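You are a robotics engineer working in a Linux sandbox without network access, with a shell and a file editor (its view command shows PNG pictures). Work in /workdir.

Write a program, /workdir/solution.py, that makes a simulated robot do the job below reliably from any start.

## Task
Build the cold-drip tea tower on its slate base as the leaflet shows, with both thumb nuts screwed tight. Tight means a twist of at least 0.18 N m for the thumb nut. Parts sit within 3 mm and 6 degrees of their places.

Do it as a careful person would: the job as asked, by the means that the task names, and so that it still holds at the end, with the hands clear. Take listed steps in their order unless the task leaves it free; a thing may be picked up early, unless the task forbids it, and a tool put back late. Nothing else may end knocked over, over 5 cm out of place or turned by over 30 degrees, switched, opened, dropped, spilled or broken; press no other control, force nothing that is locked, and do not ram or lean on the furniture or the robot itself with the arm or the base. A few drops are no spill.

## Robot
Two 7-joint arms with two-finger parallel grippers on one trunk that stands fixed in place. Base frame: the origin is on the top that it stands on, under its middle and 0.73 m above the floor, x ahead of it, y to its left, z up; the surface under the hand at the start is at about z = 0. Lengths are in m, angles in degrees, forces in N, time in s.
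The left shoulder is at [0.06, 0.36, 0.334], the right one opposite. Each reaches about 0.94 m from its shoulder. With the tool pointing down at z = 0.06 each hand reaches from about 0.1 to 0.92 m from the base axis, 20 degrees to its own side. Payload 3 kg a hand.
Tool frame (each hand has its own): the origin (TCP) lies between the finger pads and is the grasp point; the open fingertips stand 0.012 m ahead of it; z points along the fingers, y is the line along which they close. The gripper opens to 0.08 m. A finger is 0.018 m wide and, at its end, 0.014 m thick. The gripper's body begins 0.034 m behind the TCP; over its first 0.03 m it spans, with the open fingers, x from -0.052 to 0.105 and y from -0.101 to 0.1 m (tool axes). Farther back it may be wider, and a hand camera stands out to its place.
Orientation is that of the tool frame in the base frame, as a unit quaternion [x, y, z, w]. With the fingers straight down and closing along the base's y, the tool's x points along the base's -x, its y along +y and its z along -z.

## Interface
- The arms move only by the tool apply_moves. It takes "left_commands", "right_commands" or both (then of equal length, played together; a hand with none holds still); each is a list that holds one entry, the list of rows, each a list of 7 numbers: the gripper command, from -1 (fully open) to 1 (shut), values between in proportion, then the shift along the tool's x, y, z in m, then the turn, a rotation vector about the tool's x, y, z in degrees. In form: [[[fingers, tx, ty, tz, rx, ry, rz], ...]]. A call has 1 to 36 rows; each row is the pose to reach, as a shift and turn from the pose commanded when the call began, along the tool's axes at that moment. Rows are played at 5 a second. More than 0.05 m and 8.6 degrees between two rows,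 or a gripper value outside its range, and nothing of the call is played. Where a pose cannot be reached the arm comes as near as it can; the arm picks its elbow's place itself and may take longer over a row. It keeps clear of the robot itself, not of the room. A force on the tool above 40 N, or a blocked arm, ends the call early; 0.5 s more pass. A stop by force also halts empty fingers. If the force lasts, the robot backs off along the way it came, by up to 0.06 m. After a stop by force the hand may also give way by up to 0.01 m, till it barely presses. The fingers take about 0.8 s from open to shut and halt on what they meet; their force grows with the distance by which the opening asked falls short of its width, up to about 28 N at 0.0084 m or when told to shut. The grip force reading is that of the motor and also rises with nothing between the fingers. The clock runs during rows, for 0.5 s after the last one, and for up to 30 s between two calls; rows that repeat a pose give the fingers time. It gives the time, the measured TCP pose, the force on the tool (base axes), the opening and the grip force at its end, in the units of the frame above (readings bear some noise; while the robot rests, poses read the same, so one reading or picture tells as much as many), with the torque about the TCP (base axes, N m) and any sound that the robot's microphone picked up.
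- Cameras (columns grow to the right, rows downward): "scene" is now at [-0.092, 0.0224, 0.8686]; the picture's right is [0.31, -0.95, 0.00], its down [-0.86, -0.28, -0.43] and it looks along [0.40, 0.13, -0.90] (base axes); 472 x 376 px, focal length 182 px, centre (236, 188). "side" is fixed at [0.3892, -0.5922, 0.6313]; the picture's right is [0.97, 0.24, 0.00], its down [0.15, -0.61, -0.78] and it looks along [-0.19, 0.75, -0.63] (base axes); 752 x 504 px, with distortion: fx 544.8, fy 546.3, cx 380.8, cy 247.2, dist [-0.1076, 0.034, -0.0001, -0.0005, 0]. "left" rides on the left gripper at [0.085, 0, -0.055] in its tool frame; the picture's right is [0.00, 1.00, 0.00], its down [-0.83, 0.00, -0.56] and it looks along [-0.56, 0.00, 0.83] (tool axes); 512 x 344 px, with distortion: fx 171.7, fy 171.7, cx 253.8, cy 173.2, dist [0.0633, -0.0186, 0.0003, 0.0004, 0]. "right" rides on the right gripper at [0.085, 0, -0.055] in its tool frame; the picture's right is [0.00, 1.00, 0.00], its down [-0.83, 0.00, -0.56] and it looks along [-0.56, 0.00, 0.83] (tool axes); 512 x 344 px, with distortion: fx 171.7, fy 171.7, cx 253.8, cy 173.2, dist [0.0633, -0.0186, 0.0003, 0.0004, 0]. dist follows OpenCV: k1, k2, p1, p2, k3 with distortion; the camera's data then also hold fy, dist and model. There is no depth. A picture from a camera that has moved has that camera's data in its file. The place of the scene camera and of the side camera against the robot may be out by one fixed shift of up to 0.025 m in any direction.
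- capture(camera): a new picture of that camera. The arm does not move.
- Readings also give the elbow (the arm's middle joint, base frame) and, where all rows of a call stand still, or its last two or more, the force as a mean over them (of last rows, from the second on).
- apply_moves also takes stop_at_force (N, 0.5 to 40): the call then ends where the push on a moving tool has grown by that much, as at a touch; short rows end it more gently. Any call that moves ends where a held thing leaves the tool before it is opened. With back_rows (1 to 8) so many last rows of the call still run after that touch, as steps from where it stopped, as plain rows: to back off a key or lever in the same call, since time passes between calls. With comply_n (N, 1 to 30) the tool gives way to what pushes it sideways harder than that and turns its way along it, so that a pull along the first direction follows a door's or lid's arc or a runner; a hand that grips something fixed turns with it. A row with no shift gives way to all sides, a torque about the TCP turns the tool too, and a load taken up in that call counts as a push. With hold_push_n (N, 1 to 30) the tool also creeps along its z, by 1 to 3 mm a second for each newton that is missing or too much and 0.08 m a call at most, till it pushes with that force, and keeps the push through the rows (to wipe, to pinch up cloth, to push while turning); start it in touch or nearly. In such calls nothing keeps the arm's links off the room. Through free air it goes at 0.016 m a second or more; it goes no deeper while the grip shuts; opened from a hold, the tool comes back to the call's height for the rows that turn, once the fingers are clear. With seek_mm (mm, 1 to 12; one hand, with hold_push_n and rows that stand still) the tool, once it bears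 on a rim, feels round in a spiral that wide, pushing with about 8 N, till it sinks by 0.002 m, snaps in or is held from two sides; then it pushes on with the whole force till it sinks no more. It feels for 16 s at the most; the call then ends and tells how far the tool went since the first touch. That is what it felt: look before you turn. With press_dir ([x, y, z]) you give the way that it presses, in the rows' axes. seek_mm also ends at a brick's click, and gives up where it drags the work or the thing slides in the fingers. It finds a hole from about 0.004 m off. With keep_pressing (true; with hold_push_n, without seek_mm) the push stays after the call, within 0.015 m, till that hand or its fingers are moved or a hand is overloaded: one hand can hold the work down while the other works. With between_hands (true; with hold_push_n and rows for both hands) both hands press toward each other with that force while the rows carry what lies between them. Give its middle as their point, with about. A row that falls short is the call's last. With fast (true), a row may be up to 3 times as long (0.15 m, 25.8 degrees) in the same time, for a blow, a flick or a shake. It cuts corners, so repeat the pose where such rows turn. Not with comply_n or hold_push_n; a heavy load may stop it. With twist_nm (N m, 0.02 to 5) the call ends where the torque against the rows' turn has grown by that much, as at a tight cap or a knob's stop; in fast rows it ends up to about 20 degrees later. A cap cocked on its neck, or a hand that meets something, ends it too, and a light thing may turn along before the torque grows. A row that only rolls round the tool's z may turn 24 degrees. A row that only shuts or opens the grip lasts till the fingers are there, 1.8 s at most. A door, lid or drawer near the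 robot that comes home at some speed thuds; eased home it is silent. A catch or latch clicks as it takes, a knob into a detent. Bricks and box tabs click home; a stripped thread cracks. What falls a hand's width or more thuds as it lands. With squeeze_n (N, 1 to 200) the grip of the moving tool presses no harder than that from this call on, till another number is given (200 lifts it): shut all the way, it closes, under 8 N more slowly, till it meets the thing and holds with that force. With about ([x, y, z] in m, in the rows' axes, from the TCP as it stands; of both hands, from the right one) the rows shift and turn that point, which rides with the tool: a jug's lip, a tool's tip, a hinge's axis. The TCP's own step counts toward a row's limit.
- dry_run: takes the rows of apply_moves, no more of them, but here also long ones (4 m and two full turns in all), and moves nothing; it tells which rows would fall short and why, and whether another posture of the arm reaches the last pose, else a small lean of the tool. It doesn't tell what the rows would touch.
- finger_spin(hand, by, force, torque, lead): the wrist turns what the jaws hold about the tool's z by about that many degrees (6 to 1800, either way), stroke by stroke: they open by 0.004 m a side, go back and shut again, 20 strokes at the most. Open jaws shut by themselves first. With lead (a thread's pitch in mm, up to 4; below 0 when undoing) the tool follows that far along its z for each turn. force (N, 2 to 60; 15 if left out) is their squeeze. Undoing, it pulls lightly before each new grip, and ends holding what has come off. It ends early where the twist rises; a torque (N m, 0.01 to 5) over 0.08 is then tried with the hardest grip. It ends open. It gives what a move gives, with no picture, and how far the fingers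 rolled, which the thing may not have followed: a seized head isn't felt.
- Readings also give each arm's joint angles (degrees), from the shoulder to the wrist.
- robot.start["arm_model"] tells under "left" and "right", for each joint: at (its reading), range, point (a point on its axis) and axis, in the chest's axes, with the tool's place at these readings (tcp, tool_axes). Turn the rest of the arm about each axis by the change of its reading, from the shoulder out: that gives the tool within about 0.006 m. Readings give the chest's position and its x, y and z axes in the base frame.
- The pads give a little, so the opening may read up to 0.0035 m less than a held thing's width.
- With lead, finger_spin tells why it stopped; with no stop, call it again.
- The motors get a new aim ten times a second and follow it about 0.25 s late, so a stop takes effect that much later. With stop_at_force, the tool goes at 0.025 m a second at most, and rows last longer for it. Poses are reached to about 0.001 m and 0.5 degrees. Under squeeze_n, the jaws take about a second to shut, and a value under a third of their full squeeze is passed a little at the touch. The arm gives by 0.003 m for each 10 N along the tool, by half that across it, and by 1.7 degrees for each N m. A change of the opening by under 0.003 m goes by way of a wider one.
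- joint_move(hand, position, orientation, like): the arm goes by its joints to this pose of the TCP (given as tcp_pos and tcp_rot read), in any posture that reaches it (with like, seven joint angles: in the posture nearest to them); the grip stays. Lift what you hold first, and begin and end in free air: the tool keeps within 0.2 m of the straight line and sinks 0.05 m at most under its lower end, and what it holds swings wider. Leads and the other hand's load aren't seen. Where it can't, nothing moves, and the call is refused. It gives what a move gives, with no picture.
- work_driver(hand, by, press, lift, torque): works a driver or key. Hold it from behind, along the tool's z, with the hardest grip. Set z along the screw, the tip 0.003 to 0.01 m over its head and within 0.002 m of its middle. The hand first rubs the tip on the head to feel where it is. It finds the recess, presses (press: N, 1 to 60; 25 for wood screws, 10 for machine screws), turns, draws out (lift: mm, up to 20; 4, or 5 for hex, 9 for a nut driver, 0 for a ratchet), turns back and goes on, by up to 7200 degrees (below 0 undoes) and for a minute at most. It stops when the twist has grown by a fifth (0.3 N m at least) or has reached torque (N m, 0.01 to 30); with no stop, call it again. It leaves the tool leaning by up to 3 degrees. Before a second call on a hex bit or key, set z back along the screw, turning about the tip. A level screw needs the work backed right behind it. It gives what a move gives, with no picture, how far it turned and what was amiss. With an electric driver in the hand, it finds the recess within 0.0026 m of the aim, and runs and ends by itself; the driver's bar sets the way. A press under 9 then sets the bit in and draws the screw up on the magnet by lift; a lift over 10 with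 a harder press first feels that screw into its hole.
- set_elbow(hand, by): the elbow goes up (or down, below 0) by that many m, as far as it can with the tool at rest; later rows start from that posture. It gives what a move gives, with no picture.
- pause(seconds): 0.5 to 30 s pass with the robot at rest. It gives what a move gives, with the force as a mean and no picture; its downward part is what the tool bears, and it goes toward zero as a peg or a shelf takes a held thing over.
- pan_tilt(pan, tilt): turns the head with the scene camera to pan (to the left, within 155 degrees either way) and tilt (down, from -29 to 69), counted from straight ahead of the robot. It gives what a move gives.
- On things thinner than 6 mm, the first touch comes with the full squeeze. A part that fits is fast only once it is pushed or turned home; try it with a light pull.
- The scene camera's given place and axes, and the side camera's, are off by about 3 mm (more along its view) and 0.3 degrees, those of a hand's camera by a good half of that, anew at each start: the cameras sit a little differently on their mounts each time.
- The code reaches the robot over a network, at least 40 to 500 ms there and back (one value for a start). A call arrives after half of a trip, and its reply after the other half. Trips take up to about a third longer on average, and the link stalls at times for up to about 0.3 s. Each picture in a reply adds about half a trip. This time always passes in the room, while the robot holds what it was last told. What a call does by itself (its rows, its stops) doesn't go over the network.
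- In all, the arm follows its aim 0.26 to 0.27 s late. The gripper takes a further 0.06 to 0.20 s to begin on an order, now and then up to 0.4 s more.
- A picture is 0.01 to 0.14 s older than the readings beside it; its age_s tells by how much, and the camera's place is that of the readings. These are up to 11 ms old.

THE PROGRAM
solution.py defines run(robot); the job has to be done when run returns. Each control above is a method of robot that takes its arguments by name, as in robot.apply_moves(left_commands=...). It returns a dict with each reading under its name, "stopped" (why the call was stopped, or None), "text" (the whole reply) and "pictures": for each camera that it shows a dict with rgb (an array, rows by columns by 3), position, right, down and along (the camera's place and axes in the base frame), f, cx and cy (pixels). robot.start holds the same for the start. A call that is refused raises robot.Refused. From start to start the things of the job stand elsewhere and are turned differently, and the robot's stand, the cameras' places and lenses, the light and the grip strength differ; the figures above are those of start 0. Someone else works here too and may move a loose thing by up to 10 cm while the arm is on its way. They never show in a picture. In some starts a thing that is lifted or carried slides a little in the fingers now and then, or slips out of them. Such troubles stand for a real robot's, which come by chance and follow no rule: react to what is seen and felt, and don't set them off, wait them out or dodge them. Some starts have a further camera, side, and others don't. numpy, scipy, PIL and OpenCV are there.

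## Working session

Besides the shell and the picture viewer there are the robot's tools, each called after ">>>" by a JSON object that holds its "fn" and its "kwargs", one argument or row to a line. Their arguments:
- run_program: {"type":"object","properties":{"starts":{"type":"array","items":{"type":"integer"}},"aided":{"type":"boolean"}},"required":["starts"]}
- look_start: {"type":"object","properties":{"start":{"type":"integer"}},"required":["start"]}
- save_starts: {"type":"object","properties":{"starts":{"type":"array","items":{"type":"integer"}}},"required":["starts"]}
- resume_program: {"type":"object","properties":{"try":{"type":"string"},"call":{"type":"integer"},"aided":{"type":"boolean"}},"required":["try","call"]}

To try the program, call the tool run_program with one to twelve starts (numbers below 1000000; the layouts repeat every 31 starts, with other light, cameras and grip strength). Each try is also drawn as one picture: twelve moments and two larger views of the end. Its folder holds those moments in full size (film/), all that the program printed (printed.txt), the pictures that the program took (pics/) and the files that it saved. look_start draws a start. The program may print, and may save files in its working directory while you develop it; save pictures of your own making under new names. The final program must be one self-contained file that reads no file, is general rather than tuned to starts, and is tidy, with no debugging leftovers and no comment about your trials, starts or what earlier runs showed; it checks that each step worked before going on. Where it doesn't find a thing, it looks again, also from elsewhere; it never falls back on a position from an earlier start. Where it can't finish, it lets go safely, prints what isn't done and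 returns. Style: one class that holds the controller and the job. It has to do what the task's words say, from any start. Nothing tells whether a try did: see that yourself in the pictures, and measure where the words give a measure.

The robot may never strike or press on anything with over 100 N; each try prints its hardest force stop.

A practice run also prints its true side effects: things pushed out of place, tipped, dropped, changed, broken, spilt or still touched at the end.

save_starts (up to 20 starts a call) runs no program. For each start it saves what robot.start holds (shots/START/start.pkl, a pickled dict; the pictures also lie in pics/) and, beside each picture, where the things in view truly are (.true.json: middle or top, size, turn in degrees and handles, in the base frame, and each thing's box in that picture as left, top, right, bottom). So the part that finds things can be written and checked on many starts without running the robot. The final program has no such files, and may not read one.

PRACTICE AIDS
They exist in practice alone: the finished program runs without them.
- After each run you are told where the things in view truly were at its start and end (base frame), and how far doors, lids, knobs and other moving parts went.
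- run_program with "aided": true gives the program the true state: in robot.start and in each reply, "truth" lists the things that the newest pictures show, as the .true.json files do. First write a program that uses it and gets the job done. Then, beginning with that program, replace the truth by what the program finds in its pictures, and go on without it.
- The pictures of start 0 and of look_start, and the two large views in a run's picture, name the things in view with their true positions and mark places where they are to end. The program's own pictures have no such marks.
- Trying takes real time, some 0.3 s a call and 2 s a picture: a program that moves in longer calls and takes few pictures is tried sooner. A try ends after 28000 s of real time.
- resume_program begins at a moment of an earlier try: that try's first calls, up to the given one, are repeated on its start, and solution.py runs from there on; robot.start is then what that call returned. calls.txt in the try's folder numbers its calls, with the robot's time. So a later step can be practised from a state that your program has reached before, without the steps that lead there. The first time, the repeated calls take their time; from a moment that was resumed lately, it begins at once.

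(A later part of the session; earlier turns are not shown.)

```bash
cd /workdir && cat dev/harness.py dev/build.sh dev/res.sh dev/lg.sh dev/ed.py dev/vis.py dev/data.py dev/ss.py dev/fake.py; cat tmp/plan.py; ls; ls tries 2>/dev/null | tail -20; df -h . | tail -1
```

```text
import pickle, time, contextlib, traceback, base64
NAME = {'slate base': 'base', 'globe lid': 'lid'}
def mm(v): return np.round(np.array(v, float) * 1000, 1).tolist()
class Dev(TeaTower):
    KEEP = ('opening', 'load', 'mount', 'leaflet', 'base', 'loose', 'built', 'held', 'barred', 'decoys')
    def __init__(s, robot):
        super().__init__(robot); s.shots = []; s.n = 0; s.marks = {}; s.tag = ''; s.seen = {}; s.f = open('log.txt', 'w', buffering=1)
    def say(s, *a): print(f"{s.n:4d} {s.state['t']:6.1f}", *a, file=s.f)
    def call(s, control, **a):
        r = super().call(control, **a); s.n += 1
        if control in ('capture',): return r
        h = a.get('hand') or ('left' if 'left_commands' in a else 'right' if 'right_commands' in a else None)
        if h is None: s.say(control, a, r.get('left_mean force'), r.get('right_mean force')); return r
        st = s.state; p, R = s.pose(h); rows = a.get(h + '_commands', [[]])[0]
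        opts = {k: v for k, v in a.items() if 'commands' not in k and k not in ('hand', 'position', 'orientation', 'like')}
        extra = {k: v for k, v in r.items() if k not in s.robot.start and 'joints allow' not in k and 'mean force' not in k and not k.startswith('stopped')}
        s.say('   ', h[0], control if not rows else f'{len(rows)}r', opts or '', 'p', mm(p), np.round(s.yaw_and_lean(R), 1).tolist(), 'F', st[h + '_force'], 'T', st[h + '_ft_torque'],
              'w', st[h + '_grip_width'], st[h + '_gripper_force'], 'q', np.round(st[h + '_joint angles']).astype(int).tolist(), (r['stopped'] or '')[:95], extra or '')
        return r
    def view(s, hand):
        v = super().view(hand); d = dict(s.state['pictures'][hand])
        who = [f.name for f in traceback.extract_stack()[-5:-1]]
        d.update(cam=hand, tag=who[-1], who=who, truth=s.state.get('truth'), n=s.n, t=s.state['t'], step=len(s.built), rgb=cv2.imencode('.png', d['rgb'])[1],
                 belief=pickle.loads(pickle.dumps({k: getattr(s, k) for k in s.KEEP})))
        for t in d['truth'] or []: s.seen[t['name'], t['tilt'] > 3] = t
        for h in HANDS: d[h + '_pose'] = s.pose(h); d[h + '_w'] = s.state[h + '_grip_width']
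        s.say('PIC', len(s.shots), hand, d['tag']); s.shots.append(d); return v
    def true(s, kind, near):
        ts = [t for t in s.state.get('truth') or [] if NAME.get(t['name'], t['name']) == kind]
        return min(ts, key=lambda t: np.linalg.norm(np.array(t['centre'][:2]) - near[:2])) if ts else None
    def err(s, kind, spot):
        t = s.true(kind, spot)
        if t is None: return ''
        return f"err {mm(spot[:2] - t['centre'][:2])}" + (f" {(spot[2] - t['yaw'] + 90) % 180 - 90:.1f}" if kind in ('base', 'yoke') else '') + f" z {t['foot_top_z']} tilt {t['tilt']}"
    def find_base(s, views):
        super().find_base(views); s.say('BASE', np.round(s.base, 4).tolist(), s.err('base', s.base))
    def find(s, part, views):
        old = part['spot'].copy(); r = super().find(part, views); s.say('FIND', part['kind'], r, 'moved', mm(part['spot'][:2] - old[:2]), s.err(part['kind'], part['spot'])); return r
    def take_stock(s, views):
        r = super().take_stock(views); s.say('STOCK missing', r, 'leaflet', s.leaflet, 'base', s.base, [(p['kind'], mm(p['spot'][:2])) for p in s.loose]); return r
    def calibrate(s, hand):
        super().calibrate(hand); s.say('CAL', hand, mm(s.mount[hand]), s.err('base', s.base))
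    def mark(s, name):
        s.marks[s.n] = pickle.dumps({k: getattr(s, k) for k in s.KEEP}); s.say('MARK', name)
    def add(s, step):
        s.mark(f'===== {step}'); return super().add(step)
    def recover(s):
        s.mark('recover'); super().recover(); s.say('TRUTH', [(t['name'], t['centre'], t['tilt']) for t in s.seen.values() if t['tilt'] > 3])
    def screw(s, *a):
        s.mark('screw'); return super().screw(*a)
    def note(s, what, *a):
        if what == 'plan':
            p = a[2]; s.say('PLAN', p['hand'], 'lean', p['lean'], 'yaws', p['pick_yaw'], p['put_yaw'], 'relay', p['relay'], 'at', mm(a[1]['spot'][:2]))
        elif what == 'hold':
            k = s.held['part']['kind']; pl = s.joined(s.pose(s.held['hand']), s.held['place']); mid = pl[0] + pl[1][:, 2] * PARTS[k][1] / 2
            t = s.true(k, mid)
            s.say('HOLD', k, 'met %.2f' % a[0], 'change', mm(a[1][0]), np.round(Rotation.from_matrix(a[1][1]).as_rotvec(degrees=True), 1).tolist(),
                  t and f"err {mm(mid - t['centre'])} tilt {t['tilt']}")
        elif what == 'placed':
            k, along, _, rest = s.built[-1]; t = s.true(k, s.seat(along)); b = s.true('base', s.base)
            if t and b:
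                u = np.array([np.cos(np.radians(b['yaw'])), np.sin(np.radians(b['yaw']))]); u *= np.sign(u @ s.turn('z', np.radians(s.base[2]))[:2, 0])
                s.say('PLACED', k, mm(np.array(t['centre'][:2]) - b['centre'][:2] - along * u), t['foot_top_z'], 'tilt', t['tilt'], 'yaw', t['yaw'], b['yaw'])
        else: s.say(what.upper(), *[np.round(x, 4) if isinstance(x, (float, np.ndarray)) else x for x in a])
    def main(s): s.build()
def run(robot):
    np.set_printoptions(suppress=True, linewidth=200, precision=4)
    s = Main(robot); t0 = time.process_time()
    if STATE: s.__dict__.update(pickle.loads(base64.b64decode(STATE)))
    try: s.main()
    except Exception as e: s.say('EXC', traceback.format_exc()); print('EXC', repr(e))
    print('built', len(s.built), 'cpu', round(time.process_time() - t0))
    pickle.dump(s.shots, open('shots.pkl', 'wb')); pickle.dump(s.marks, open('marks.pkl', 'wb'))
STATE = None
Main = Dev
#!/bin/bash
cd /workdir; cat src/[a-z]_*.py "$@" > solution.py
#!/bin/bash
# res.sh run mark main.py : build with the state of that mark
cd /workdir; python3 - "$@" <<'P'
import sys,pickle,base64
m=pickle.load(open(f'/workdir/runs/{sys.argv[1]}/marks.pkl','rb')); print(sorted(m))
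open('/workdir/tmp/state.py','w').write(f"STATE = {base64.b64encode(m[int(sys.argv[2])])!r}\n")
P
shift 2; dev/build.sh dev/harness.py "$@" tmp/state.py
#!/bin/bash
# lg.sh run from to : compact log
sed -E "s/ T \[[^]]*\]//; s/'stop_at_force'/saf/; s/, the force on the tool changed.*/ TOUCH/; s/\{'(left|right) hand out of reach, approached as far as the arm can'/{OOR/; s/, /,/g" /workdir/runs/$1/log.txt | awk -v a=${2:-0} -v b=${3:-99999} '($1+0>=a && $1+0<=b && $1 ~ /^[0-9]+$/) || ($1 !~ /^[0-9]+$/ && b==99999)' | grep -v " PIC " | cut -c1-${W:-190}
def sub(p,a,b):
    p='/workdir/'+p; s=open(p).read(); assert s.count(a)==1,(p,a,s.count(a)); open(p,'w').write(s.replace(a,b))
def method(p,name,text):
    """replace the method of that name (with its decorator) by text"""
    import re
    p='/workdir/'+p; s=open(p).read(); m=re.search(r'(    @staticmethod\n)?    def '+name+r'\(',s); assert m,name
    n=re.search(r'\n\n(?=    (def |@|# ---)|\n*def |\n*\Z)',s[m.end():]); e=m.end()+n.start() if n else len(s)-1
    t=text.strip('\n')
    open(p,'w').write(s[:m.start()]+t+s[e:] if t else s[:m.start()]+s[e+2:])
import sys,pickle,glob,types,time
sys.path[:0]=['/workdir/dev']
import numpy as np,cv2
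from data import *
M=types.ModuleType('M'); exec(compile(''.join(open(f).read() for f in sorted(glob.glob('/workdir/src/[a-z]_*.py'))),'built','exec'),M.__dict__)
np.set_printoptions(precision=2,suppress=True,linewidth=200)
NAME={'slate base':'base','globe lid':'lid'}
class R: start=pickle.load(open('/workdir/shots/0/start.pkl','rb'))
def new(): return M.TeaTower(R)
def dev(T,d): return T.develop(d['cam'],d,d[d['cam']+'_pose'],d[d['cam']+'_w'])
def place(t): return np.array([*t['centre'][:2],t['foot_top_z'][0]]),M.TeaTower.turn('z',np.radians(t['yaw']))
def overlay(T,shape,pl,view,size=400,reach=2,pad=8):
    e=T.edges(shape,pl,view,reach)
    if not len(e): return np.zeros((size,size,3),np.uint8)
    px=T.project(view,pl[0]+e[:,:3]@pl[1].T); c=(px.min(0)+px.max(0))/2; sc=size/((px.max(0)-px.min(0)).max()+2*pad)
    A=np.array([[-sc,0,size/2+sc*c[0]],[0,-sc,size/2+sc*c[1]]])
    im=cv2.warpAffine((255*(view['rgb'][:,:,::-1]/255)**.7*(0.6+0.4*view['free'][...,None])).astype(np.uint8),A,(size,size),flags=cv2.INTER_CUBIC)
    f=lambda p:tuple(np.round((A[:,:2]@p+A[:,2])*16).astype(int))
    for p,q,w in zip(px,e[:,3:5],e[:,7]):
        cv2.circle(im,f(p),20,(0,0,255),-1,cv2.LINE_AA,4)
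        if w>0.3: cv2.circle(im,f(q),18,(0,255,0),-1,cv2.LINE_AA,4)
    return im
def grid(ims,cols,out='/workdir/tmp/a.png'):
    ims=list(ims)
    while len(ims)%cols: ims.append(ims[0]*0)
    cv2.imwrite(out,np.vstack([np.hstack(ims[i:i+cols]) for i in range(0,len(ims),cols)]))
import pickle,glob,numpy as np,cv2
def load(f):
    S=pickle.load(open(f,'rb'))
    for d in S:
        if d['rgb'].ndim<3: d['rgb']=cv2.imdecode(d['rgb'],1)
    return S
def runs(pat): 
    for f in sorted(glob.glob(f'/workdir/runs/{pat}/shots.pkl')): yield f.split('/')[-2],load(f)
def things(S):
    th={}
    for d in S:
        for t in d['truth'] or []: th[(t['name'],tuple(t['centre']))]=t
    return list(th.values())
"""contact sheet from a shots.pkl: ss.py pkl out cols scale idx..."""
import sys,cv2,numpy as np,pickle
sys.path.insert(0,'/workdir/dev'); from data import load
S=load(sys.argv[1]); out,cols,sc=sys.argv[2],int(sys.argv[3]),float(sys.argv[4])
ims=[]
for i in ([int(a) for a in sys.argv[5:]] or range(len(S))):
    d=S[i]; im=d['rgb'][:,:,::-1]
    if d['cam'] in('left','right'): im=im[::-1,::-1]
    im=cv2.resize(im,(int(512*sc),int(344*sc)),interpolation=cv2.INTER_CUBIC if sc>1 else cv2.INTER_AREA)
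    cv2.putText(im,f"{i} {d.get('tag','')}",(5,20),0,0.6,(0,255,255),2); ims.append(im)
while len(ims)%cols: ims.append(np.zeros_like(ims[0]))
cv2.imwrite(out,np.vstack([np.hstack(ims[i:i+cols]) for i in range(0,len(ims),cols)]))
"""kinematic stand-in for offline planner checks"""
import pickle,numpy as np,sys
sys.path.insert(0,'/workdir/dev')
from scipy.spatial.transform import Rotation
from truth import layout
class Fake:
    class Refused(Exception): pass
    def __init__(s,n,T):
        s.start=pickle.load(open(f'/workdir/shots/{n}/start.pkl','rb')); s.start['truth']=layout(n); s.st=dict(s.start); s.k=T(s); s.calls=0
    def apply_moves(s,**a):
        s.calls+=1
        for h in('left','right'):
            if h+'_commands' not in a: continue
            rows=np.array(a[h+'_commands'][0]); assert len(rows)<=36
            p=np.array(s.st[h+'_tcp_pos']);R=Rotation.from_quat(s.st[h+'_tcp_rot']).as_matrix(); q=np.radians(s.st[h+'_joint angles'])[None]
            lp,lR=p,R
            for r in rows:
                P=p+R@r[1:4];Q=R@Rotation.from_rotvec(r[4:],degrees=True).as_matrix()
                assert np.linalg.norm(P-lp)<=0.0501 and np.degrees(Rotation.from_matrix(lR.T@Q).magnitude())<=8.6,(P-lp,np.degrees(Rotation.from_matrix(lR.T@Q).magnitude()))
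                lp,lR=P,Q; q,room=s.k.solve(h,q,P[None],Q[None],3)
                if room[0]<0: print('FAKE: short',h,P,room,np.degrees(q).round())
            s.st.update({h+'_tcp_pos':P.tolist(),h+'_tcp_rot':Rotation.from_matrix(Q).as_quat().tolist(),h+'_joint angles':np.degrees(q[0]).tolist(),h+'_grip_width':0.04*(1-rows[-1,0])}); s.st['t']+=0.2*len(rows)+0.8
        return s.st
    def capture(s,camera): return s.st
    def pause(s,seconds): return s.st
    def set_elbow(s,hand,by):
        p=np.array([s.st[hand+'_tcp_pos']]);R=Rotation.from_quat(s.st[hand+'_tcp_rot']).as_matrix(); y,l=s.k.yaw_and_lean(R)
        s.st[hand+'_joint angles']=np.degrees(s.k.posture(hand,p,np.array([y]),np.array([l]))[0][0]).tolist(); return s.st
    def finger_spin(s,**a): return dict(s.st,stopped='x',text='')
import sys; sys.path.insert(0,'dev')
from vis import *
from truth import layout
def setup(n):
    T=new(); L=layout(n)
    for t in L:
        k=NAME.get(t['name'],t['name']); sp=np.array([*t['centre'][:2],t['yaw']])
        if k=='leaflet': T.leaflet=sp+(0,0,90); T.leaflet[2]=(T.leaflet[2]+90)%180-90
        elif k=='base': T.base=sp
        else: T.loose.append(dict(kind=k,spot=sp*(1,1,k=='yoke')))
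    return T
if __name__=='__main__':
  for n in map(int,sys.argv[1:]):
    T=setup(n); out=[]; t0=time.time()
    for step in M.STEPS:
        ps=[p for p in T.loose if p['kind']==step[0]]
        if not ps: out.append(step[0]+':ABSENT'); T.built.append(step); continue
        part=min(ps,key=lambda p:np.linalg.norm(p['spot'][:2]-T.seat(step[1])[:2])); s=step[0].split()[-1][:4]+':'
        for _ in range(4):
            try: p=T.plan(part,step)
            except RuntimeError as e: s+='FAIL'+str(part['spot']); break
            m=T.stance(p['hand'],step[0],p['hold'],p['lean'],part['spot'],(0,.1),T.surroundings(p['hand'],part))[0]
            s+=f"{p['hand'][0]}{p['lean'] or ''}"+(f"({m:.1f})" if m<1 else '')
            if p['relay'] is None:
                m=T.stance(p['hand'],step[0],p['hold'],p['lean'],T.seat(step[1]),(step[3],T.approach(step)),T.around_seat(p['hand'],part,step))[0]
                s+=(f"[{m:.1f}]" if m<1 else ''); break
            s+='>'; part['spot']=p['relay']
        out.append(s); T.loose=[o for o in T.loose if o is not part]; T.built.append(step)
    print(n,' '.join(out),f'{time.time()-t0:.0f}s',flush=True)
dev
pics
runs
shots
solution.py
src
start0
tmp
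/dev/vda        252G  2.9G   79G   4% /
```

View /workdir/start0/pics/000_side.png

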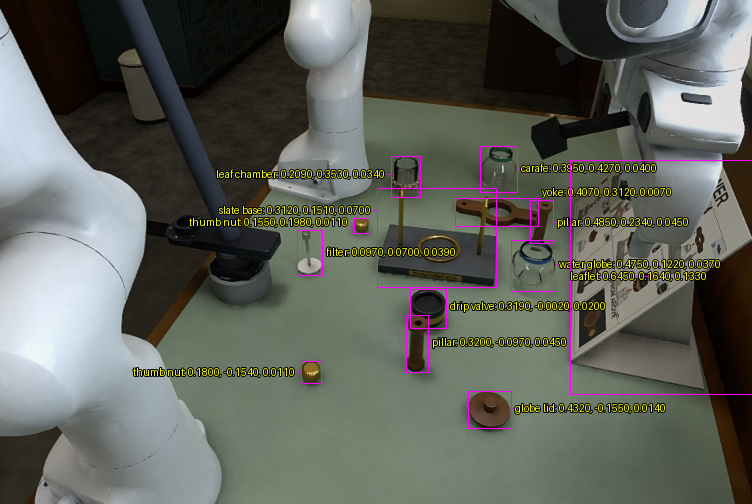

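```bash
cd /workdir && for r in 0 1 2 3 4 5 6 7 8 9 10 11; do echo "== $r"; grep -E "SETBACK|PLAN|EXC|TURNED" runs/021_start$r/log.txt | sed -E 's/yaws//; s/relay None//' | cut -c1-110 | awk '{printf "%s | ", $0} END {print ""}' | sed -E 's/ +/ /g'; done
```

```text
== 0
 43 132.4 PLAN left lean -15 210.0 150.0 at [396.5, 427.0] | 70 177.4 PLAN right lean 0 50.0 0.0 at [322.1, -97.0] | 108 258.7 PLAN right lean 0 0.0 0.0 at [486.4, 234.8] | 135 300.2 PLAN right lean 0 20.0 20.0 at [408.0, 312.8] | 145 317.9 SETBACK the yoke slipped out of the fingers | 171 394.0 PLAN right lean 0 20.0 20.0 at [405.9, 310.1] | 205 451.6 PLAN right lean 0 350.0 70.0 at [157.5, 198.3] | 268 689.5 TURNED 2550.0 | 270 691.1 PLAN left lean 0 280.0 320.0 at [181.5, -153.2] | 286 735.5 SETBACK the thumb nut slipped out of the fingers | 308 788.7 PLAN left lean 0 280.0 320.0 at [185.1, -153.9] | 465 1148.6 TURNED 2550.0 | 467 1150.1 PLAN left lean 55 0.0 220.0 relay [ 0.58 -0.16 0. ] at [210.5, 354.9] | 469 1155.7 SETBACK the leaf chamber is not where it was | 534 1343.6 SETBACK the leaf chamber was not found | 602 1553.7 SETBACK the leaf chamber was not found | 670 1771.8 SETBACK the leaf chamber was not found | 
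== 1
 41 121.3 PLAN right lean -15 200.0 330.0 at [119.9, 72.5] | 74 184.0 PLAN right lean 0 110.0 0.0 at [328.1, -50.1] | 100 221.7 PLAN left lean 15 350.0 220.0 at [239.6, -245.2] | 149 305.7 PLAN left lean 45 -20.0 -20.0 relay [ 0.44 -0.3 90. ] at [228.7, 443.8] | 175 360.3 PLAN right lean 0 0.0 0.0 at [440.0, -300.0] | 189 396.7 SETBACK the yoke slipped out of the fingers | 190 397.5 SETBACK the left hand could not rise: stopped in row 1 (right hand): the held thing left the tool; | 214 459.4 PLAN right lean 0 0.0 0.0 at [517.6, -303.0] | 245 509.6 PLAN right lean -15 10.0 20.0 at [194.6, 120.1] | 306 731.1 TURNED 2550.0 | 308 732.5 PLAN left lean 15 10.0 230.0 at [121.7, -180.4] | 386 1016.7 TURNED 2550.0 | 388 1018.2 PLAN right lean 0 130.0 340.0 at [413.3, 25.5] | 400 1035.7 SETBACK the leaf chamber slipped out of the fingers | 425 1101.9 PLAN right lean 0 130.0 340.0 at [412.3, 25.2] | 456 1142.6 PLAN right lean 15 330.0 340.0 at [91.6, 207.2] | 462 1153.8 SETBACK the right hand did not get through: not there | 488 1225.4 PLAN right lean -15 140.0 340.0 at [91.4, 207.3] | 520 1270.3 PLAN left lean 0 0.0 40.0 at [234.9, -159.3] | 559 1342.6 PLAN left lean 0 300.0 230.0 at [350.0, -155.7] | 586 1382.2 PLAN right lean 0 40.0 340.0 at [497.5, -176.1] | 
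== 2
 41 132.4 PLAN left lean 55 60.0 230.0 relay [ 0.42 -0.2 0. ] at [196.7, 426.2] | 67 186.8 PLAN left lean 0 300.0 220.0 at [420.0, -200.0] | 93 225.2 PLAN right lean 0 70.0 0.0 at [256.5, 161.9] | 126 292.9 PLAN right lean 25 330.0 0.0 at [288.7, 372.9] | 154 341.2 PLAN right lean 0 40.0 40.0 at [465.2, 270.1] | 182 381.6 PLAN right lean 0 30.0 320.0 at [283.5, 104.3] | 192 398.6 SETBACK the thumb nut slipped out of the fingers | 217 467.1 PLAN right lean 0 90.0 320.0 at [315.0, 192.7] | 341 611.8 SETBACK the thumb nut did not go in | 374 699.9 PLAN right lean 0 90.0 320.0 at [297.6, 186.3] | 491 838.7 SETBACK the thumb nut did not go in | 522 925.1 PLAN right lean 0 90.0 320.0 at [295.1, 184.5] | 642 1067.5 SETBACK the thumb nut did not go in | 674 1154.7 PLAN right lean 0 90.0 320.0 at [287.3, 183.1] | 688 1178.7 SETBACK the thumb nut slipped out of the fingers | 713 1249.0 PLAN right lean 0 70.0 320.0 at [282.6, 233.5] | 837 1392.1 SETBACK the thumb nut did not go in | 
== 3
 44 126.2 PLAN left lean 35 30.0 200.0 relay [ 0.56 -0.26 0. ] at [250.9, 486.2] | 67 178.2 PLAN right lean 0 40.0 320.0 at [560.0, -260.0] | 96 239.4 PLAN left lean 0 30.0 180.0 at [127.0, 16.2] | 131 307.1 PLAN right lean 0 60.0 0.0 at [425.1, 182.8] | 159 368.1 PLAN left lean 15 180.0 180.0 at [426.0, 433.9] | 337 565.2 SETBACK the yoke did not go in | 366 632.7 PLAN left lean 15 180.0 180.0 at [426.1, 435.1] | 533 830.1 SETBACK the yoke did not go in | 562 897.5 PLAN left lean 15 180.0 180.0 at [426.9, 435.5] | 580 942.4 SETBACK the yoke slipped out of the fingers | 600 990.6 PLAN left lean 15 0.0 180.0 at [457.7, 432.0] | 632 1055.1 PLAN left lean 0 310.0 200.0 at [269.8, -176.5] | 643 1070.2 SETBACK the thumb nut slipped out of the fingers | 664 1122.0 PLAN left lean 0 310.0 200.0 at [267.4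, -174.3] | 672 1155.7 PLAN right lean 0 60.0 330.0 at [359.6, 241.7] | 748 1420.1 TURNED 2550.0 | 750 1421.6 PLAN right lean 25 50.0 300.0 at [294.0, -224.0] | 826 1690.8 SETBACK the thumb nut is not on its rod | 895 1890.0 SETBACK the thumb nut was not found | 
== 4
 43 139.6 PLAN right lean 0 50.0 40.0 at [281.5, 196.8] | 71 203.8 PLAN left lean 0 120.0 0.0 at [212.1, -170.7] | 103 284.7 PLAN right lean 0 80.0 0.0 at [151.4, 206.3] | 138 364.6 PLAN left lean 0 220.0 220.0 at [474.4, 211.1] | 162 421.2 PLAN left lean 0 300.0 270.0 at [429.4, 61.5] | 250 695.8 TURNED 2550.0 | 252 697.5 PLAN right lean 0 70.0 40.0 at [544.8, -275.0] | 318 956.1 TURNED 2291.0 | 320 957.8 PLAN right lean 15 340.0 30.0 at [317.8, 356.0] | 327 975.5 PLAN left lean 0 0.0 330.0 at [413.9, 375.3] | 362 1051.3 PLAN left lean 0 300.0 280.0 at [429.1, -169.2] | 387 1093.6 PLAN left lean 0 340.0 280.0 at [369.5, -259.8] | 412 1135.2 PLAN left lean 0 300.0 280.0 at [415.0, -58.3] | 432 1170.3 PLAN left lean 0 270.0 280.0 at [277.9, -278.5] | 
== 5
 43 135.3 PLAN left lean -25 240.0 30.0 at [178.3, 580.4] | 68 182.9 PLAN right lean 0 50.0 0.0 at [320.2, 9.2] | 99 250.0 PLAN right lean 35 320.0 210.0 at [270.0, 422.1] | 170 383.3 PLAN right lean 0 40.0 40.0 at [478.1, 166.8] | 201 435.8 PLAN right lean 0 0.0 330.0 at [470.6, -25.5] | 292 705.8 TURNED 2550.0 | 294 707.4 PLAN left lean 25 350.0 250.0 at [330.2, 433.2] | 393 1014.6 TURNED 2550.0 | 395 1016.1 PLAN left lean 15 0.0 210.0 at [454.9, 338.9] | 434 1089.8 PLAN right lean 0 20.0 340.0 at [313.6, -114.3] | 463 1148.6 PLAN right lean 0 180.0 340.0 at [137.2, -0.5] | 490 1194.4 PLAN right lean 0 50.0 340.0 at [210.4, 99.2] | 514 1229.8 PLAN right lean 0 40.0 340.0 at [393.3, -90.4] | 
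== 6
 42 124.0 PLAN right lean 0 70.0 320.0 at [204.9, 110.8] | 71 178.2 PLAN left lean 0 280.0 180.0 at [140.0, -172.3] | 103 239.6 PLAN right lean 0 70.0 0.0 at [443.2, 109.4] | 262 455.1 PLAN right lean 0 0.0 0.0 at [363.6, 268.3] | 314 514.9 PLAN left lean 0 10.0 210.0 at [211.1, -66.7] | 381 753.3 TURNED 2550.0 | 383 754.7 PLAN left lean -25 170.0 130.0 at [111.3, -9.8] | 454 989.8 TURNED 2550.0 | 456 991.2 PLAN right lean -15 100.0 30.0 at [217.6, 288.1] | 467 1025.3 SETBACK the right hand did not get through: not there | 492 1095.2 PLAN right lean 25 260.0 330.0 at [216.2, 288.9] | 500 1114.3 SETBACK the right hand did not get through: not there | 525 1184.9 PLAN right lean -25 160.0 30.0 at [216.4, 289.0] | 557 1234.7 PLAN left lean 0 310.0 210.0 at [340.9, -203.1] | 590 1294.5 PLAN left lean 0 40.0 210.0 at [472.9, -71.1] | 612 1325.8 PLAN left lean 0 300.0 210.0 at [408.6, -326.0] | 635 1356.8 PLAN left lean 15 40.0 210.0 at [55.5, -196.5] | 641 1367.1 SETBACK the left hand did not get through: not there | 656 1409.8 PLAN left lean -15 220.0 210.0 at [55.4, -196.4] | 666 1441.5 SETBACK the left hand did not get through: not there | 684 1497.6 PLAN left lean 35 30.0 210.0 at [54.5, -197.5] | 694 1531.8 SETBACK the left hand did not get through: not there | 717 1588.1 PLAN left lean 0 230.0 210.0 at [55.5, -196.3] | 723 1616.4 SETBACK the left hand did not get through: no way | 723 1616.4 EXC Traceback (most recent call last): | 
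== 7
 2 3.9 EXC Traceback (most recent call last): | 
== 8
 40 123.1 PLAN right lean 0 40.0 40.0 at [330.6, 172.1] | 49 154.7 PLAN right lean 0 110.0 40.0 at [259.3, 146.7] | 73 187.1 PLAN left lean 0 140.0 0.0 at [125.3, 15.4] | 117 275.9 PLAN left lean 0 340.0 0.0 at [470.3, 94.3] | 141 313.2 PLAN right lean 0 0.0 0.0 at [455.6, 307.4] | 176 382.9 PLAN left lean 0 330.0 290.0 at [448.6, 47.0] | 269 658.1 TURNED 2550.0 | 271 659.5 PLAN right lean -15 120.0 50.0 at [217.5, 316.5] | 340 916.6 TURNED 2550.0 | 342 918.1 PLAN right lean 15 50.0 30.0 at [128.1, 149.3] | 368 958.7 PLAN right lean 0 80.0 60.0 at [214.1, 237.5] | 392 997.6 PLAN left lean 0 300.0 310.0 at [311.1, -154.1] | 424 1059.3 PLAN right lean 0 20.0 60.0 at [487.8, -199.7] | 455 1117.4 PLAN left lean 0 250.0 310.0 at [302.8, -312.9] | 
== 9
 41 126.0 PLAN right lean -15 90.0 150.0 at [263.9, 283.7] | 50 161.7 PLAN right lean 0 70.0 320.0 at [331.7, 266.3] | 69 189.4 PLAN left lean 15 20.0 180.0 at [157.0, -220.0] | 101 257.6 PLAN right lean 0 60.0 0.0 at [385.9, 120.5] | 131 319.8 PLAN left lean 0 220.0 220.0 at [479.2, 165.7] | 166 381.5 PLAN left lean 0 100.0 220.0 at [240.9, -138.0] | 285 673.6 TURNED 2550.0 | 287 675.1 PLAN right lean 25 50.0 350.0 at [238.2, 163.6] | 348 921.6 TURNED 2550.0 | 350 923.1 PLAN right lean 0 80.0 350.0 at [142.2, 189.8] | 377 963.1 PLAN right lean 0 30.0 0.0 at [461.0, -112.3] | 403 1001.0 PLAN left lean 0 300.0 230.0 at [361.7, -202.6] | 436 1064.3 PLAN left lean 0 320.0 230.0 at [457.3, 15.1] | 459 1097.0 PLAN left lean 0 320.0 230.0 at [314.4, -350.2] | 
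== 10
 41 126.2 PLAN left lean 55 350.0 40.0 relay [0.34 0.12 0. ] at [208.6, 343.9] | 60 160.8 PLAN right lean 0 70.0 320.0 at [340.0, 120.0] | 86 212.9 PLAN left lean 0 250.0 180.0 at [272.7, -75.7] | 122 279.7 PLAN right lean 25 50.0 200.0 at [225.5, -138.6] | 175 373.0 PLAN right lean 0 20.0 20.0 at [426.5, 194.5] | 222 439.0 PLAN right lean 0 350.0 320.0 at [440.9, -94.1] | 380 768.9 TURNED 2550.0 | 382 770.4 PLAN right lean 0 70.0 330.0 at [313.1, 250.6] | 451 1008.5 TURNED 2550.0 | 453 1010.0 PLAN right lean 45 330.0 0.0 relay [0.34 0.24 0. ] at [-13.0, 192.9] | 455 1017.6 SETBACK the right hand did not get through: no way | 480 1088.7 PLAN right lean -35 160.0 40.0 at [-9.8, 194.5] | 480 1088.7 SETBACK the right hand did not get through: no way | 505 1163.3 PLAN left lean 55 200.0 310.0 relay [0.34 0.24 0. ] at [-11.8, 194.1] | 508 1179.8 SETBACK the left hand did not get through: no way | 530 1239.4 PLAN left lean 55 310.0 310.0 relay [0.34 0.24 0. ] at [-10.0, 194.2] | 538 1273.5 SETBACK the leaf chamber is not where it was | 561 1335.0 PLAN right lean 25 330.0 330.0 at [35.2, 198.4] | 565 1345.8 SETBACK the leaf chamber is out of reach | 636 1554.6 SETBACK the leaf chamber was not found | 
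== 11
 42 130.6 PLAN left lean 0 310.0 220.0 at [195.5, -170.3] | 64 163.4 PLAN left lean 0 300.0 180.0 at [445.9, -195.8] | 91 203.1 PLAN right lean 0 70.0 0.0 at [315.2, 271.2] | 125 278.1 PLAN left lean 0 180.0 180.0 at [471.7, 235.3] | 181 369.4 PLAN left lean 0 250.0 210.0 at [352.5, -222.2] | 256 613.1 TURNED 2550.0 | 258 614.6 PLAN left lean 0 250.0 220.0 at [438.9, 40.9] | 323 849.4 TURNED 2550.0 | 325 850.9 PLAN right lean 15 30.0 330.0 at [111.0, 125.8] | 356 914.9 PLAN left lean 0 250.0 210.0 at [297.2, -309.9] | 384 980.3 PLAN left lean 0 270.0 210.0 at [70.9, -180.5] | 396 998.6 SETBACK the left hand did not get through: no way | 427 1077.0 PLAN left lean 0 270.0 230.0 at [69.5, -180.6] | 440 1120.1 SETBACK the left hand did not get through: no way | 470 1198.4 PLAN left lean 0 270.0 190.0 at [67.7, -181.2] | 486 1245.5 SETBACK the left hand did not get through: no way | 497 1271.6 SETBACK the left hand did not get through: no way | 499 1285.1 SETBACK the left hand did not get through: no way | 501 1297.6 SETBACK the left hand did not get through: no way | 501 1297.6 EXC Traceback (most recent call last): | 
```

```bash
cd /workdir && W=200 dev/lg.sh 021_start6 85 175 | sed -E 's/ q \[[^]]*\]//' | head -120
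```

```text
  85  213.3     l 11r {saf: 3} p [139.0,-170.7,88.8] [-79.8,-0.2] F [-0.1,0.2,-0.5] w 0.046 0.0  
  86  214.2     l 1r  p [139.9,-172.1,90.1] [-80.2,0.2] F [0.2,-0.2,-0.5] w 0.046 0.1  
  87  215.4     l 1r {'squeeze_n': 200} p [140.1,-172.1,90.1] [-80.3,0.2] F [-0.9,-0.1,0.6] w 0.0261 44.2  
  89  217.5     l 7r  p [140.2,-171.6,190.5] [-80.3,0.2] F [0.7,-0.1,0.0] w 0.0261 44.3  
  90  222.2     l 14r  p [351.6,-100.7,254.9] [-82.9,-0.0] F [-1.0,0.1,0.0] w 0.0261 44.0  
  91  222.2 BASEMET 0.5436
  91  222.2 BASE [0.3434,-0.0341,96.1884] err [-0.6,-1.1] 0.2 z [0.0,0.139] tilt 0
  91  222.2 HOLD pillar met 0.90 change [0.4,0.2,0.3] [0.1,-0.5,0.0] err [-0.6,0.6,-0.2] tilt 0
  92  223.2     l 1r  p [350.8,-105.0,254.4] [-83.2,0.8] F [0.2,0.8,-0.5] w 0.0261 44.4  
  93  224.2     l 2r  p [351.1,-105.3,237.0] [-83.2,0.7] F [-0.3,-0.2,-0.4] w 0.0261 44.4  
  94  224.9     l 1r  p [351.8,-104.3,237.4] [-83.2,0.7] F [0.3,-0.2,-0.7] w 0.0261 43.6  
  95  224.9 BASEMET 0.5768
  95  224.9 BASE [0.3433,-0.034,96.1517] err [-0.7,-1.0] 0.2 z [0.0,0.139] tilt 0
  95  224.9 HOLD pillar met 0.91 change [-0.2,0.4,0.2] [0.1,0.1,-0.0] err [-0.4,0.5,0.6] tilt 1
  96  226.0     l 1r  p [351.1,-104.5,235.1] [-83.2,0.7] F [-0.6,-0.3,0.2] w 0.0261 44.0  
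  97  228.2     l 8r {saf: 3} p [350.7,-104.4,220.4] [-83.2,0.7] F [0.8,-0.4,-0.3] w 0.0261 44.4  
  98  234.2     l 27r {saf: 10} p [351.1,-103.5,116.3] [-83.2,0.8] F [0.3,3.1,0.7] w 0.0261 44.4  
  99  235.5     l 7r {saf: 4} p [350.9,-103.8,113.2] [-83.2,0.6] F [-0.1,0.3,-0.3] w 0.0261 44.0 stopped in row 3 (left hand): the force on the tool changed by as much as was
  99  235.5 LOWERED 0.0036
 100  236.8     l 5r {saf: 4} p [351.1,-103.7,110.0] [-83.2,0.6] F [-0.2,0.1,-0.6] w 0.0261 43.6 stopped in row 4 (left hand): the force on the tool changed by as much as was
 100  236.8 LOWERED 0.0004
 101  238.0     l 1r  p [351.0,-103.7,109.9] [-83.2,0.6] F [-0.1,-0.2,0.2] w 0.0401 0.0  
 102  239.6     l 5r  p [351.8,-104.1,169.3] [-83.2,0.6] F [-0.2,0.1,0.6] w 0.0401 0.1  
 103  239.6 PLACED pillar [-0.3,0.6] [0.02,0.11] tilt 0 yaw 96.0 -84.0
 103  239.6 MARK ===== ('pillar',0.07,0.139,0.02)
 103  239.6 PLAN right lean 0 yaws 70.0 0.0 relay None at [443.2,109.4]
 104  248.0     l 36r  p [297.0,762.2,310.7] [52.3,0.1] F [-0.7,-0.1,-0.9] w 0.0401 0.0  
 105  251.9     l 17r  p [-50.7,778.1,361.1] [104.5,-0.1] F [1.1,0.9,0.2] w 0.0401 0.1  
 106  253.6     l joint_move  p [-50.8,778.0,360.7] [104.7,-0.3] F [0.0,0.2,0.3] w 0.0401 0.0  
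 107  255.3     l joint_move  p [-50.8,778.0,361.1] [104.7,-0.3] F [-0.2,-0.2,-0.9] w 0.0401 0.2  
 108  263.3     r 36r  p [613.1,-267.8,256.5] [23.4,0.1] F [0.6,-0.2,0.5] w 0.0458 0.0  
 109  267.7     r 19r  p [441.3,109.0,189.1] [70.3,-0.0] F [1.0,0.3,-0.5] w 0.0458 0.0  
 110  270.1     r joint_move  p [441.2,109.5,189.5] [70.5,0.2] F [-0.3,-0.4,-0.2] w 0.0458 0.1  
 111  270.1 SEEN pillar 0.012 0.9266 0.8123
 111  270.1 FIND pillar True moved [0.1,-0.3] err [0.3,0.2] z [0.0,0.09] tilt 0
 112  271.8     r 5r  p [443.0,109.1,120.6] [70.0,-0.1] F [0.9,-0.3,0.0] w 0.0458 0.0  
 113  271.8 SEEN pillar 0.012 0.9627 0.7855
 113  271.8 FIND pillar True moved [-0.2,-0.6] err [0.1,-0.4] z [0.0,0.09] tilt 0
 114  274.9     r 11r {saf: 3} p [443.4,109.7,89.5] [70.0,-0.1] F [0.0,0.3,-0.3] w 0.0458 0.1  
 115  275.7     r 1r  p [444.0,107.7,89.9] [70.1,-0.3] F [-0.6,0.0,-0.2] w 0.0458 0.0  
 116  276.5     r 1r  p [442.2,108.5,89.7] [70.0,-0.1] F [-1.2,0.0,-0.2] w 0.0458 0.1  
 117  277.3     r 1r  p [443.2,108.7,90.5] [70.0,-0.1] F [-0.8,-0.5,0.4] w 0.0458 0.1  
 118  278.5     r 1r {'squeeze_n': 200} p [443.3,108.7,90.5] [70.0,-0.1] F [-0.3,0.1,0.6] w 0.0258 44.4  
 120  280.6     r 7r  p [442.7,108.2,190.5] [70.0,-0.1] F [-0.5,0.0,0.3] w 0.0258 43.9  
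 121  284.2     r 15r  p [335.1,36.9,254.2] [95.8,0.2] F [0.3,-0.9,0.2] w 0.0258 43.7  
 122  284.2 BASEMET 0.4929
 122  284.2 BASE [0.344,-0.032,96.3737] err [0.0,1.0] 0.4 z [0.0,0.139] tilt 0
 122  284.2 HOLD pillar met 0.90 change [0.2,-0.0,0.4] [-0.0,-0.1,0.0] err [0.4,-0.6,-0.3] tilt 0
 123  285.3     r 1r  p [335.9,38.1,255.2] [95.8,0.2] F [1.1,-0.4,0.7] w 0.0258 43.9  
 124  286.3     r 2r  p [335.9,37.6,235.4] [95.8,0.2] F [-0.7,0.2,0.1] w 0.0258 44.3  
 125  287.1     r 1r  p [336.0,37.3,238.4] [95.8,0.2] F [0.3,-0.6,-0.2] w 0.0258 44.1  
 126  287.9     r 1r  p [336.0,38.9,237.0] [95.8,0.2] F [0.1,-0.7,-0.1] w 0.0258 43.7  
 127  288.7     r 1r  p [336.1,37.6,237.9] [95.8,0.2] F [-0.2,-0.1,0.0] w 0.0258 43.9  
 128  288.7 BASEMET 0.4873
 128  288.7 BASE [0.3438,-0.0319,96.2924] err [-0.2,1.1] 0.3 z [0.0,0.139] tilt 0
 128  288.7 HOLD pillar met 0.89 change [0.0,-0.2,-0.2] [-0.0,-0.0,0.0] err [0.3,-0.7,0.8] tilt 0
 129  289.7     r 1r  p [335.2,37.9,236.3] [95.8,0.2] F [-0.1,-0.3,0.3] w 0.0258 44.0  
 130  291.9     r 8r {saf: 3} p [335.3,38.7,220.3] [95.8,0.2] F [0.5,-0.1,-0.5] w 0.0258 44.1  
 131  295.3     r 26r {saf: 10} p [336.3,38.3,173.5] [95.8,0.3] F [0.3,-2.7,1.3] w 0.0258 43.8 stopped in row 14 (right hand): the force on the tool changed by as much as was 
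 132  296.4     r 35r {saf: 4} p [336.0,38.3,173.0] [95.8,0.2] F [0.9,-1.2,0.0] w 0.0258 43.6 stopped in row 3 (right hand): the force on the tool changed by as much as was as
 132  296.4 LOWERED 0.0627
 133  297.4     r 35r {saf: 4} p [336.1,38.4,172.9] [95.7,0.3] F [0.0,-3.6,1.4] w 0.0258 44.2 stopped in row 2 (right hand): the force on the tool changed by as much as was as
 133  297.4 LOWERED 0.0626
 134  299.1     r 5r  p [336.5,39.2,238.0] [95.9,0.1] F [-0.3,0.0,-0.2] w 0.0258 44.1  
 135  299.8     r 1r  p [334.6,37.7,237.8] [95.9,0.1] F [-0.1,-0.7,-0.7] w 0.0258 44.2  
 136  300.6     r 1r  p [336.0,37.6,237.5] [95.9,0.1] F [-0.2,-0.3,0.0] w 0.0258 43.9  
 137  300.6 BASEMET 0.5082
 137  300.6 BASE [0.3438,-0.0318,96.4588] err [-0.2,1.2] 0.5 z [0.0,0.139] tilt 0
 137  300.6 HOLD pillar met 0.92 change [-3.1,0.2,0.4] [0.0,1.6,-0.0] err [0.4,1.4,0.2] tilt 2
 138  301.6     r 1r  p [336.0,38.4,235.9] [95.9,-1.7] F [0.8,0.3,-0.3] w 0.0258 44.0  
 139  303.6     r 8r {saf: 3} p [335.6,38.8,228.7] [95.9,-1.7] F [-0.1,0.1,-1.0] w 0.0258 43.9 stopped in row 7 (right hand): the force on the tool changed by as much as was a
 140  308.8     r 36r {saf: 4} p [335.7,38.8,186.3] [95.9,-1.6] F [0.0,-1.0,-0.9] w 0.0258 43.9 stopped in row 24 (right hand): the force on the tool changed by as much as was 
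 140  308.8 LOWERED 0.0763
 141  310.2     r 36r {saf: 4} p [335.4,38.5,183.9] [95.9,-1.7] F [0.4,-1.1,0.1] w 0.0258 43.9 stopped in row 4 (right hand): the force on the tool changed by as much as was as
 141  310.2 LOWERED 0.0739
 142  312.1     r 36r {saf: 4} p [335.4,37.9,173.1] [95.9,-1.6] F [1.2,-0.2,-0.2] w 0.0258 44.0 stopped in row 7 (right hand): the force on the tool changed by as much as was a
 142  312.1 LOWERED 0.0631
 143  314.4     r 35r {saf: 4} p [335.6,37.5,161.3] [95.9,-1.7] F [0.6,-0.3,-1.2] w 0.0258 44.3 stopped in row 8 (right hand): the force on the tool changed by as much as was a
 143  314.4 LOWERED 0.0513
 144  315.4     r 29r {saf: 4} p [335.6,37.5,161.1] [95.9,-1.7] F [1.4,-0.4,-1.1] w 0.0258 44.0 stopped in row 2 (right hand): the force on the tool changed by as much as was a
 144  315.4 LOWERED 0.0511
 145  317.2     r 6r  p [335.9,38.2,236.8] [95.9,-1.6] F [0.4,-0.5,0.1] w 0.0258 43.6  
 146  317.2 BASEMET 0.514
 146  317.2 BASE [0.3441,-0.0317,96.5635] err [0.1,1.3] 0.6 z [0.0,0.139] tilt 0
 146  317.2 HOLD pillar met 0.93 change [-2.2,-0.3,-0.3] [-0.0,1.3,-0.0] err [0.1,0.5,0.8] tilt 2
 147  318.2     r 1r  p [337.2,39.0,236.5] [95.8,-2.7] F [0.1,-1.1,0.0] w 0.0258 44.0  
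 148  320.1     r 8r {saf: 3} p [335.9,38.7,227.3] [95.8,-2.5] F [0.1,-0.1,0.5] w 0.0258 44.0 stopped in row 7 (right hand): the force on the tool changed by as much as was as
 149  325.7     r 36r {saf: 4} p [336.0,38.9,182.5] [95.8,-3.0] F [-0.3,-0.2,-0.8] w 0.0258 44.1 stopped in row 25 (right hand): the force on the tool changed by as much as wa
 149  325.7 LOWERED 0.0722
 150  326.7     r 36r {saf: 4} p [336.0,38.9,182.5] [95.8,-3.0] F [-0.2,-1.0,-0.3] w 0.0258 44.8 stopped in row 2 (right hand): the force on the tool changed by as much as was
 150  326.7 LOWERED 0.0722
 151  328.1     r 4r  p [336.7,39.2,238.5] [95.8,-3.0] F [0.0,0.3,0.5] w 0.0258 44.1  
 152  328.9     r 1r  p [334.6,38.3,237.3] [95.9,-3.0] F [0.5,-0.1,0.7] w 0.0258 44.1  
 153  329.8     r 1r  p [335.7,38.2,237.1] [95.8,-3.0] F [0.0,-0.9,-0.8] w 0.0258 44.0  
 154  329.8 BASEMET 0.5005
 154  329.8 BASE [0.344,-0.0316,96.4408] err [-0.0,1.4] 0.4 z [0.0,0.139] tilt 0
 154  329.8 HOLD pillar met 0.93 change [-1.9,-0.2,0.5] [-0.0,1.2,-0.0] err [0.2,0.4,-0.2] tilt 2
 155  330.8     r 1r  p [336.3,40.9,235.5] [95.9,-3.9] F [0.7,-0.3,-0.6] w 0.0258 44.0  
 156  332.4     r 8r {saf: 3} p [336.5,41.7,229.6] [95.9,-3.9] F [0.5,-0.1,0.3] w 0.0258 43.6 stopped in row 5 (right hand): the force on the tool changed by as much as was a
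 157  333.6     r 36r {saf: 4} p [336.5,41.8,229.6] [95.9,-3.9] F [-0.1,-0.4,-0.5] w 0.0258 43.8 stopped in row 3 (right hand): the force on the tool changed by as much as wa
 157  333.6 LOWERED 0.1197
 158  337.7     r 36r {saf: 4} p [336.3,40.7,198.4] [95.9,-3.9] F [-0.4,-0.1,-1.8] w 0.0258 43.9 stopped in row 18 (right hand): the force on the tool changed by as much as wa
 158  337.7 LOWERED 0.0885
 159  338.8     r 36r {saf: 4} p [336.3,40.7,198.0] [95.9,-3.9] F [-1.1,-0.4,-0.6] w 0.0258 43.8 stopped in row 3 (right hand): the force on the tool changed by as much as was
 159  338.8 LOWERED 0.0881
 160  340.0     r 3r  p [336.6,40.7,237.9] [95.9,-3.9] F [0.8,0.8,-0.2] w 0.0258 43.7  
 161  340.8     r 1r  p [335.6,39.8,236.3] [95.9,-3.9] F [0.7,0.1,-0.1] w 0.0258 43.6  
 162  341.6     r 1r  p [335.6,38.6,236.4] [95.9,-3.9] F [0.9,-0.7,-1.4] w 0.0258 44.1  
 163  342.4     r 1r  p [337.1,39.9,237.3] [95.9,-3.9] F [-0.4,0.1,0.1] w 0.0258 43.7  
 164  343.2     r 1r  p [335.4,38.9,237.0] [95.9,-3.9] F [0.2,-0.6,0.5] w 0.0258 44.2  
 165  343.2 BASEMET 0.4904
 165  343.2 BASE [0.3438,-0.0314,96.4363] err [-0.2,1.6] 0.4 z [0.0,0.139] tilt 0
 165  343.2 HOLD pillar met 0.90 change [-3.9,-0.2,0.7] [-0.0,2.2,0.0] err [-0.4,0.8,0.1] tilt 3
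 166  344.2     r 1r  p [334.9,40.2,236.1] [95.9,-6.0] F [0.0,-0.3,0.0] w 0.0258 44.3  
 167  345.0     r 1r  p [333.6,39.8,234.9] [95.9,-6.0] F [-0.4,-0.3,0.0] w 0.0258 44.3  
 168  345.8     r 1r  p [333.3,42.0,234.6] [95.9,-6.0] F [0.0,-0.8,-0.9] w 0.0258 43.9  
 169  346.6     r 1r  p [334.7,40.4,236.2] [95.9,-5.9] F [0.1,0.2,0.4] w 0.0258 43.7  
 170  348.3     r 8r {saf: 3} p [334.1,39.7,228.0] [95.9,-5.8] F [0.2,-1.0,0.1] w 0.0258 44.0 stopped in row 6 (right hand): the force on the tool changed by as much as was a
 171  352.3     r 36r {saf: 4} p [334.3,40.3,199.5] [95.8,-6.1] F [0.6,0.7,-1.2] w 0.0258 44.0 stopped in row 17 (right hand): the force on the tool changed by as much as was 
 171  352.3 LOWERED 0.0902
```

```bash
cd /workdir && for x in "0 145" "0 286" "1 189" "1 400" "2 192" "2 688" "3 580" "3 643"; do set -- $x; echo "== $x"; W=230 dev/lg.sh 021_start$1 $(($2-3)) $2 | sed -E 's/ q \[[^]]*\]//' | grep -v -E "MARK|SETBACK|SEEN|FIND"; done; grep -h -i -E "slip|slid" runs/021_start*/calls.txt runs/021_start*/printed.txt | sort | uniq -c | head; ls runs/021_start0
```

```text
== 0 145
 142  312.8     r 1r {'squeeze_n': 200} p [397.8,342.1,14.1] [17.0,0.0] F [0.6,-0.9,-0.1] w 0.0138 27.8  
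 144  315.4     r 7r  p [398.2,341.3,114.3] [17.0,0.0] F [0.0,0.7,-0.3] w 0.0138 27.8  
 145  317.9     r 20r  p [387.6,325.4,220.9] [17.4,-0.1] F [0.3,-0.3,0.2] w 0.0 21.7 stopped in row 9 (right hand): the held thing left the tool; the commanded pose is now the meas {'heard': 'thud'}
== 0 286
 283  730.1     l 1r {'squeeze_n': 200} p [181.0,-153.3,16.9] [-79.7,-0.2] F [-1.4,0.0,-0.2] w 0.026 28.3  
 285  732.8     l 7r  p [181.8,-153.6,115.9] [-79.7,-0.1] F [-0.9,-0.4,-1.2] w 0.026 27.7  
 286  735.5     l 26r  p [239.2,-108.0,180.3] [-72.3,-0.1] F [0.8,0.3,0.3] w 0.0001 22.0 stopped in row 10 (left hand): the held thing left the tool; the commanded pose is now the meas {'heard': 'thud'}
== 1 189
 186  393.2     r 1r  p [473.4,-299.1,14.6] [90.2,-0.2] F [0.8,-0.8,-0.2] w 0.0333 0.1  
 187  394.4     r 1r {'squeeze_n': 200} p [473.3,-299.1,14.5] [90.2,-0.2] F [0.3,-0.4,0.4] w 0.0138 23.0  
 189  396.7     r 7r  p [473.1,-297.7,115.5] [90.0,-0.2] F [-0.1,0.4,0.4] w 0.0 17.0  
== 1 400
 397 1031.7     r 1r  p [413.5,25.5,55.8] [130.1,0.2] F [0.3,0.2,-0.1] w 0.0687 0.1  
 398 1033.5     r 1r {'squeeze_n': 200} p [413.5,25.5,56.5] [130.1,0.3] F [0.2,0.3,0.2] w 0.0497 22.9  
 400 1035.7     r 7r  p [412.3,26.4,139.1] [130.1,0.2] F [0.1,0.4,2.0] w 0.0 17.6 stopped in row 7 (right hand): the held thing left the tool; the commanded pose is now the meas 
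== 2 192
 189  394.4     r 1r  p [284.0,104.7,16.4] [30.3,-0.2] F [0.3,0.7,0.0] w 0.0458 0.1  
 190  395.6     r 1r {'squeeze_n': 200} p [284.0,104.6,16.3] [30.3,-0.2] F [-0.3,-0.7,0.4] w 0.0266 29.8  
 192  398.6     r 7r  p [285.0,106.1,116.5] [30.3,-0.2] F [-0.4,0.0,0.4] w 0.0001 23.2 stopped in row 7 (right hand): the held thing left the tool; the commanded pose is now the meas 
== 2 688
 685 1174.5     r 10r {saf: 3} p [287.9,184.2,16.2] [89.8,0.2] F [-0.4,0.3,1.2] w 0.0453 0.1  
 686 1175.9     r 1r {'squeeze_n': 200} p [287.9,184.2,16.4] [89.8,0.2] F [0.2,0.5,-0.3] w 0.0287 30.5  
 688 1178.7     r 7r  p [288.9,184.2,111.9] [89.8,-0.0] F [-0.5,0.0,-0.1] w 0.0 22.3 stopped in row 7 (right hand): the held thing left the tool; the commanded pose is now the meas 
== 3 580
 577  938.7     l 1r  p [457.1,425.1,16.6] [-107.5,15.0] F [-0.9,-1.0,-0.8] w 0.0331 0.1  
 578  939.7     l 1r {'squeeze_n': 200} p [457.2,425.2,16.6] [-107.5,14.9] F [-0.5,-0.2,-0.5] w 0.0144 23.3  
 580  942.4     l 7r  p [457.2,425.2,116.5] [-107.5,15.0] F [-0.2,0.3,-0.4] w 0.0 17.9 stopped in row 7 (left hand): the held thing left the tool; the commanded pose is now the measu 
== 3 643
 640 1066.6     l 1r  p [269.9,-176.3,16.9] [-49.9,0.1] F [-0.6,0.6,0.2] w 0.0459 0.0  
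 641 1067.9     l 1r {'squeeze_n': 200} p [270.0,-176.2,16.9] [-49.9,0.1] F [1.4,0.5,0.3] w 0.0265 23.3  
 643 1070.2     l 7r  p [269.1,-175.2,99.6] [-49.9,-0.0] F [-0.9,0.4,-0.3] w 0.0 18.2 stopped in row 7 (left hand): the held thing left the tool; the commanded pose is now the measu 
      1 setback: the leaf chamber slipped out of the fingers
      4 setback: the thumb nut slipped out of the fingers
      3 setback: the yoke slipped out of the fingers
calls.txt
film
film.png
log.txt
marks.pkl
pics
printed.txt
shots.pkl
solution.py
```

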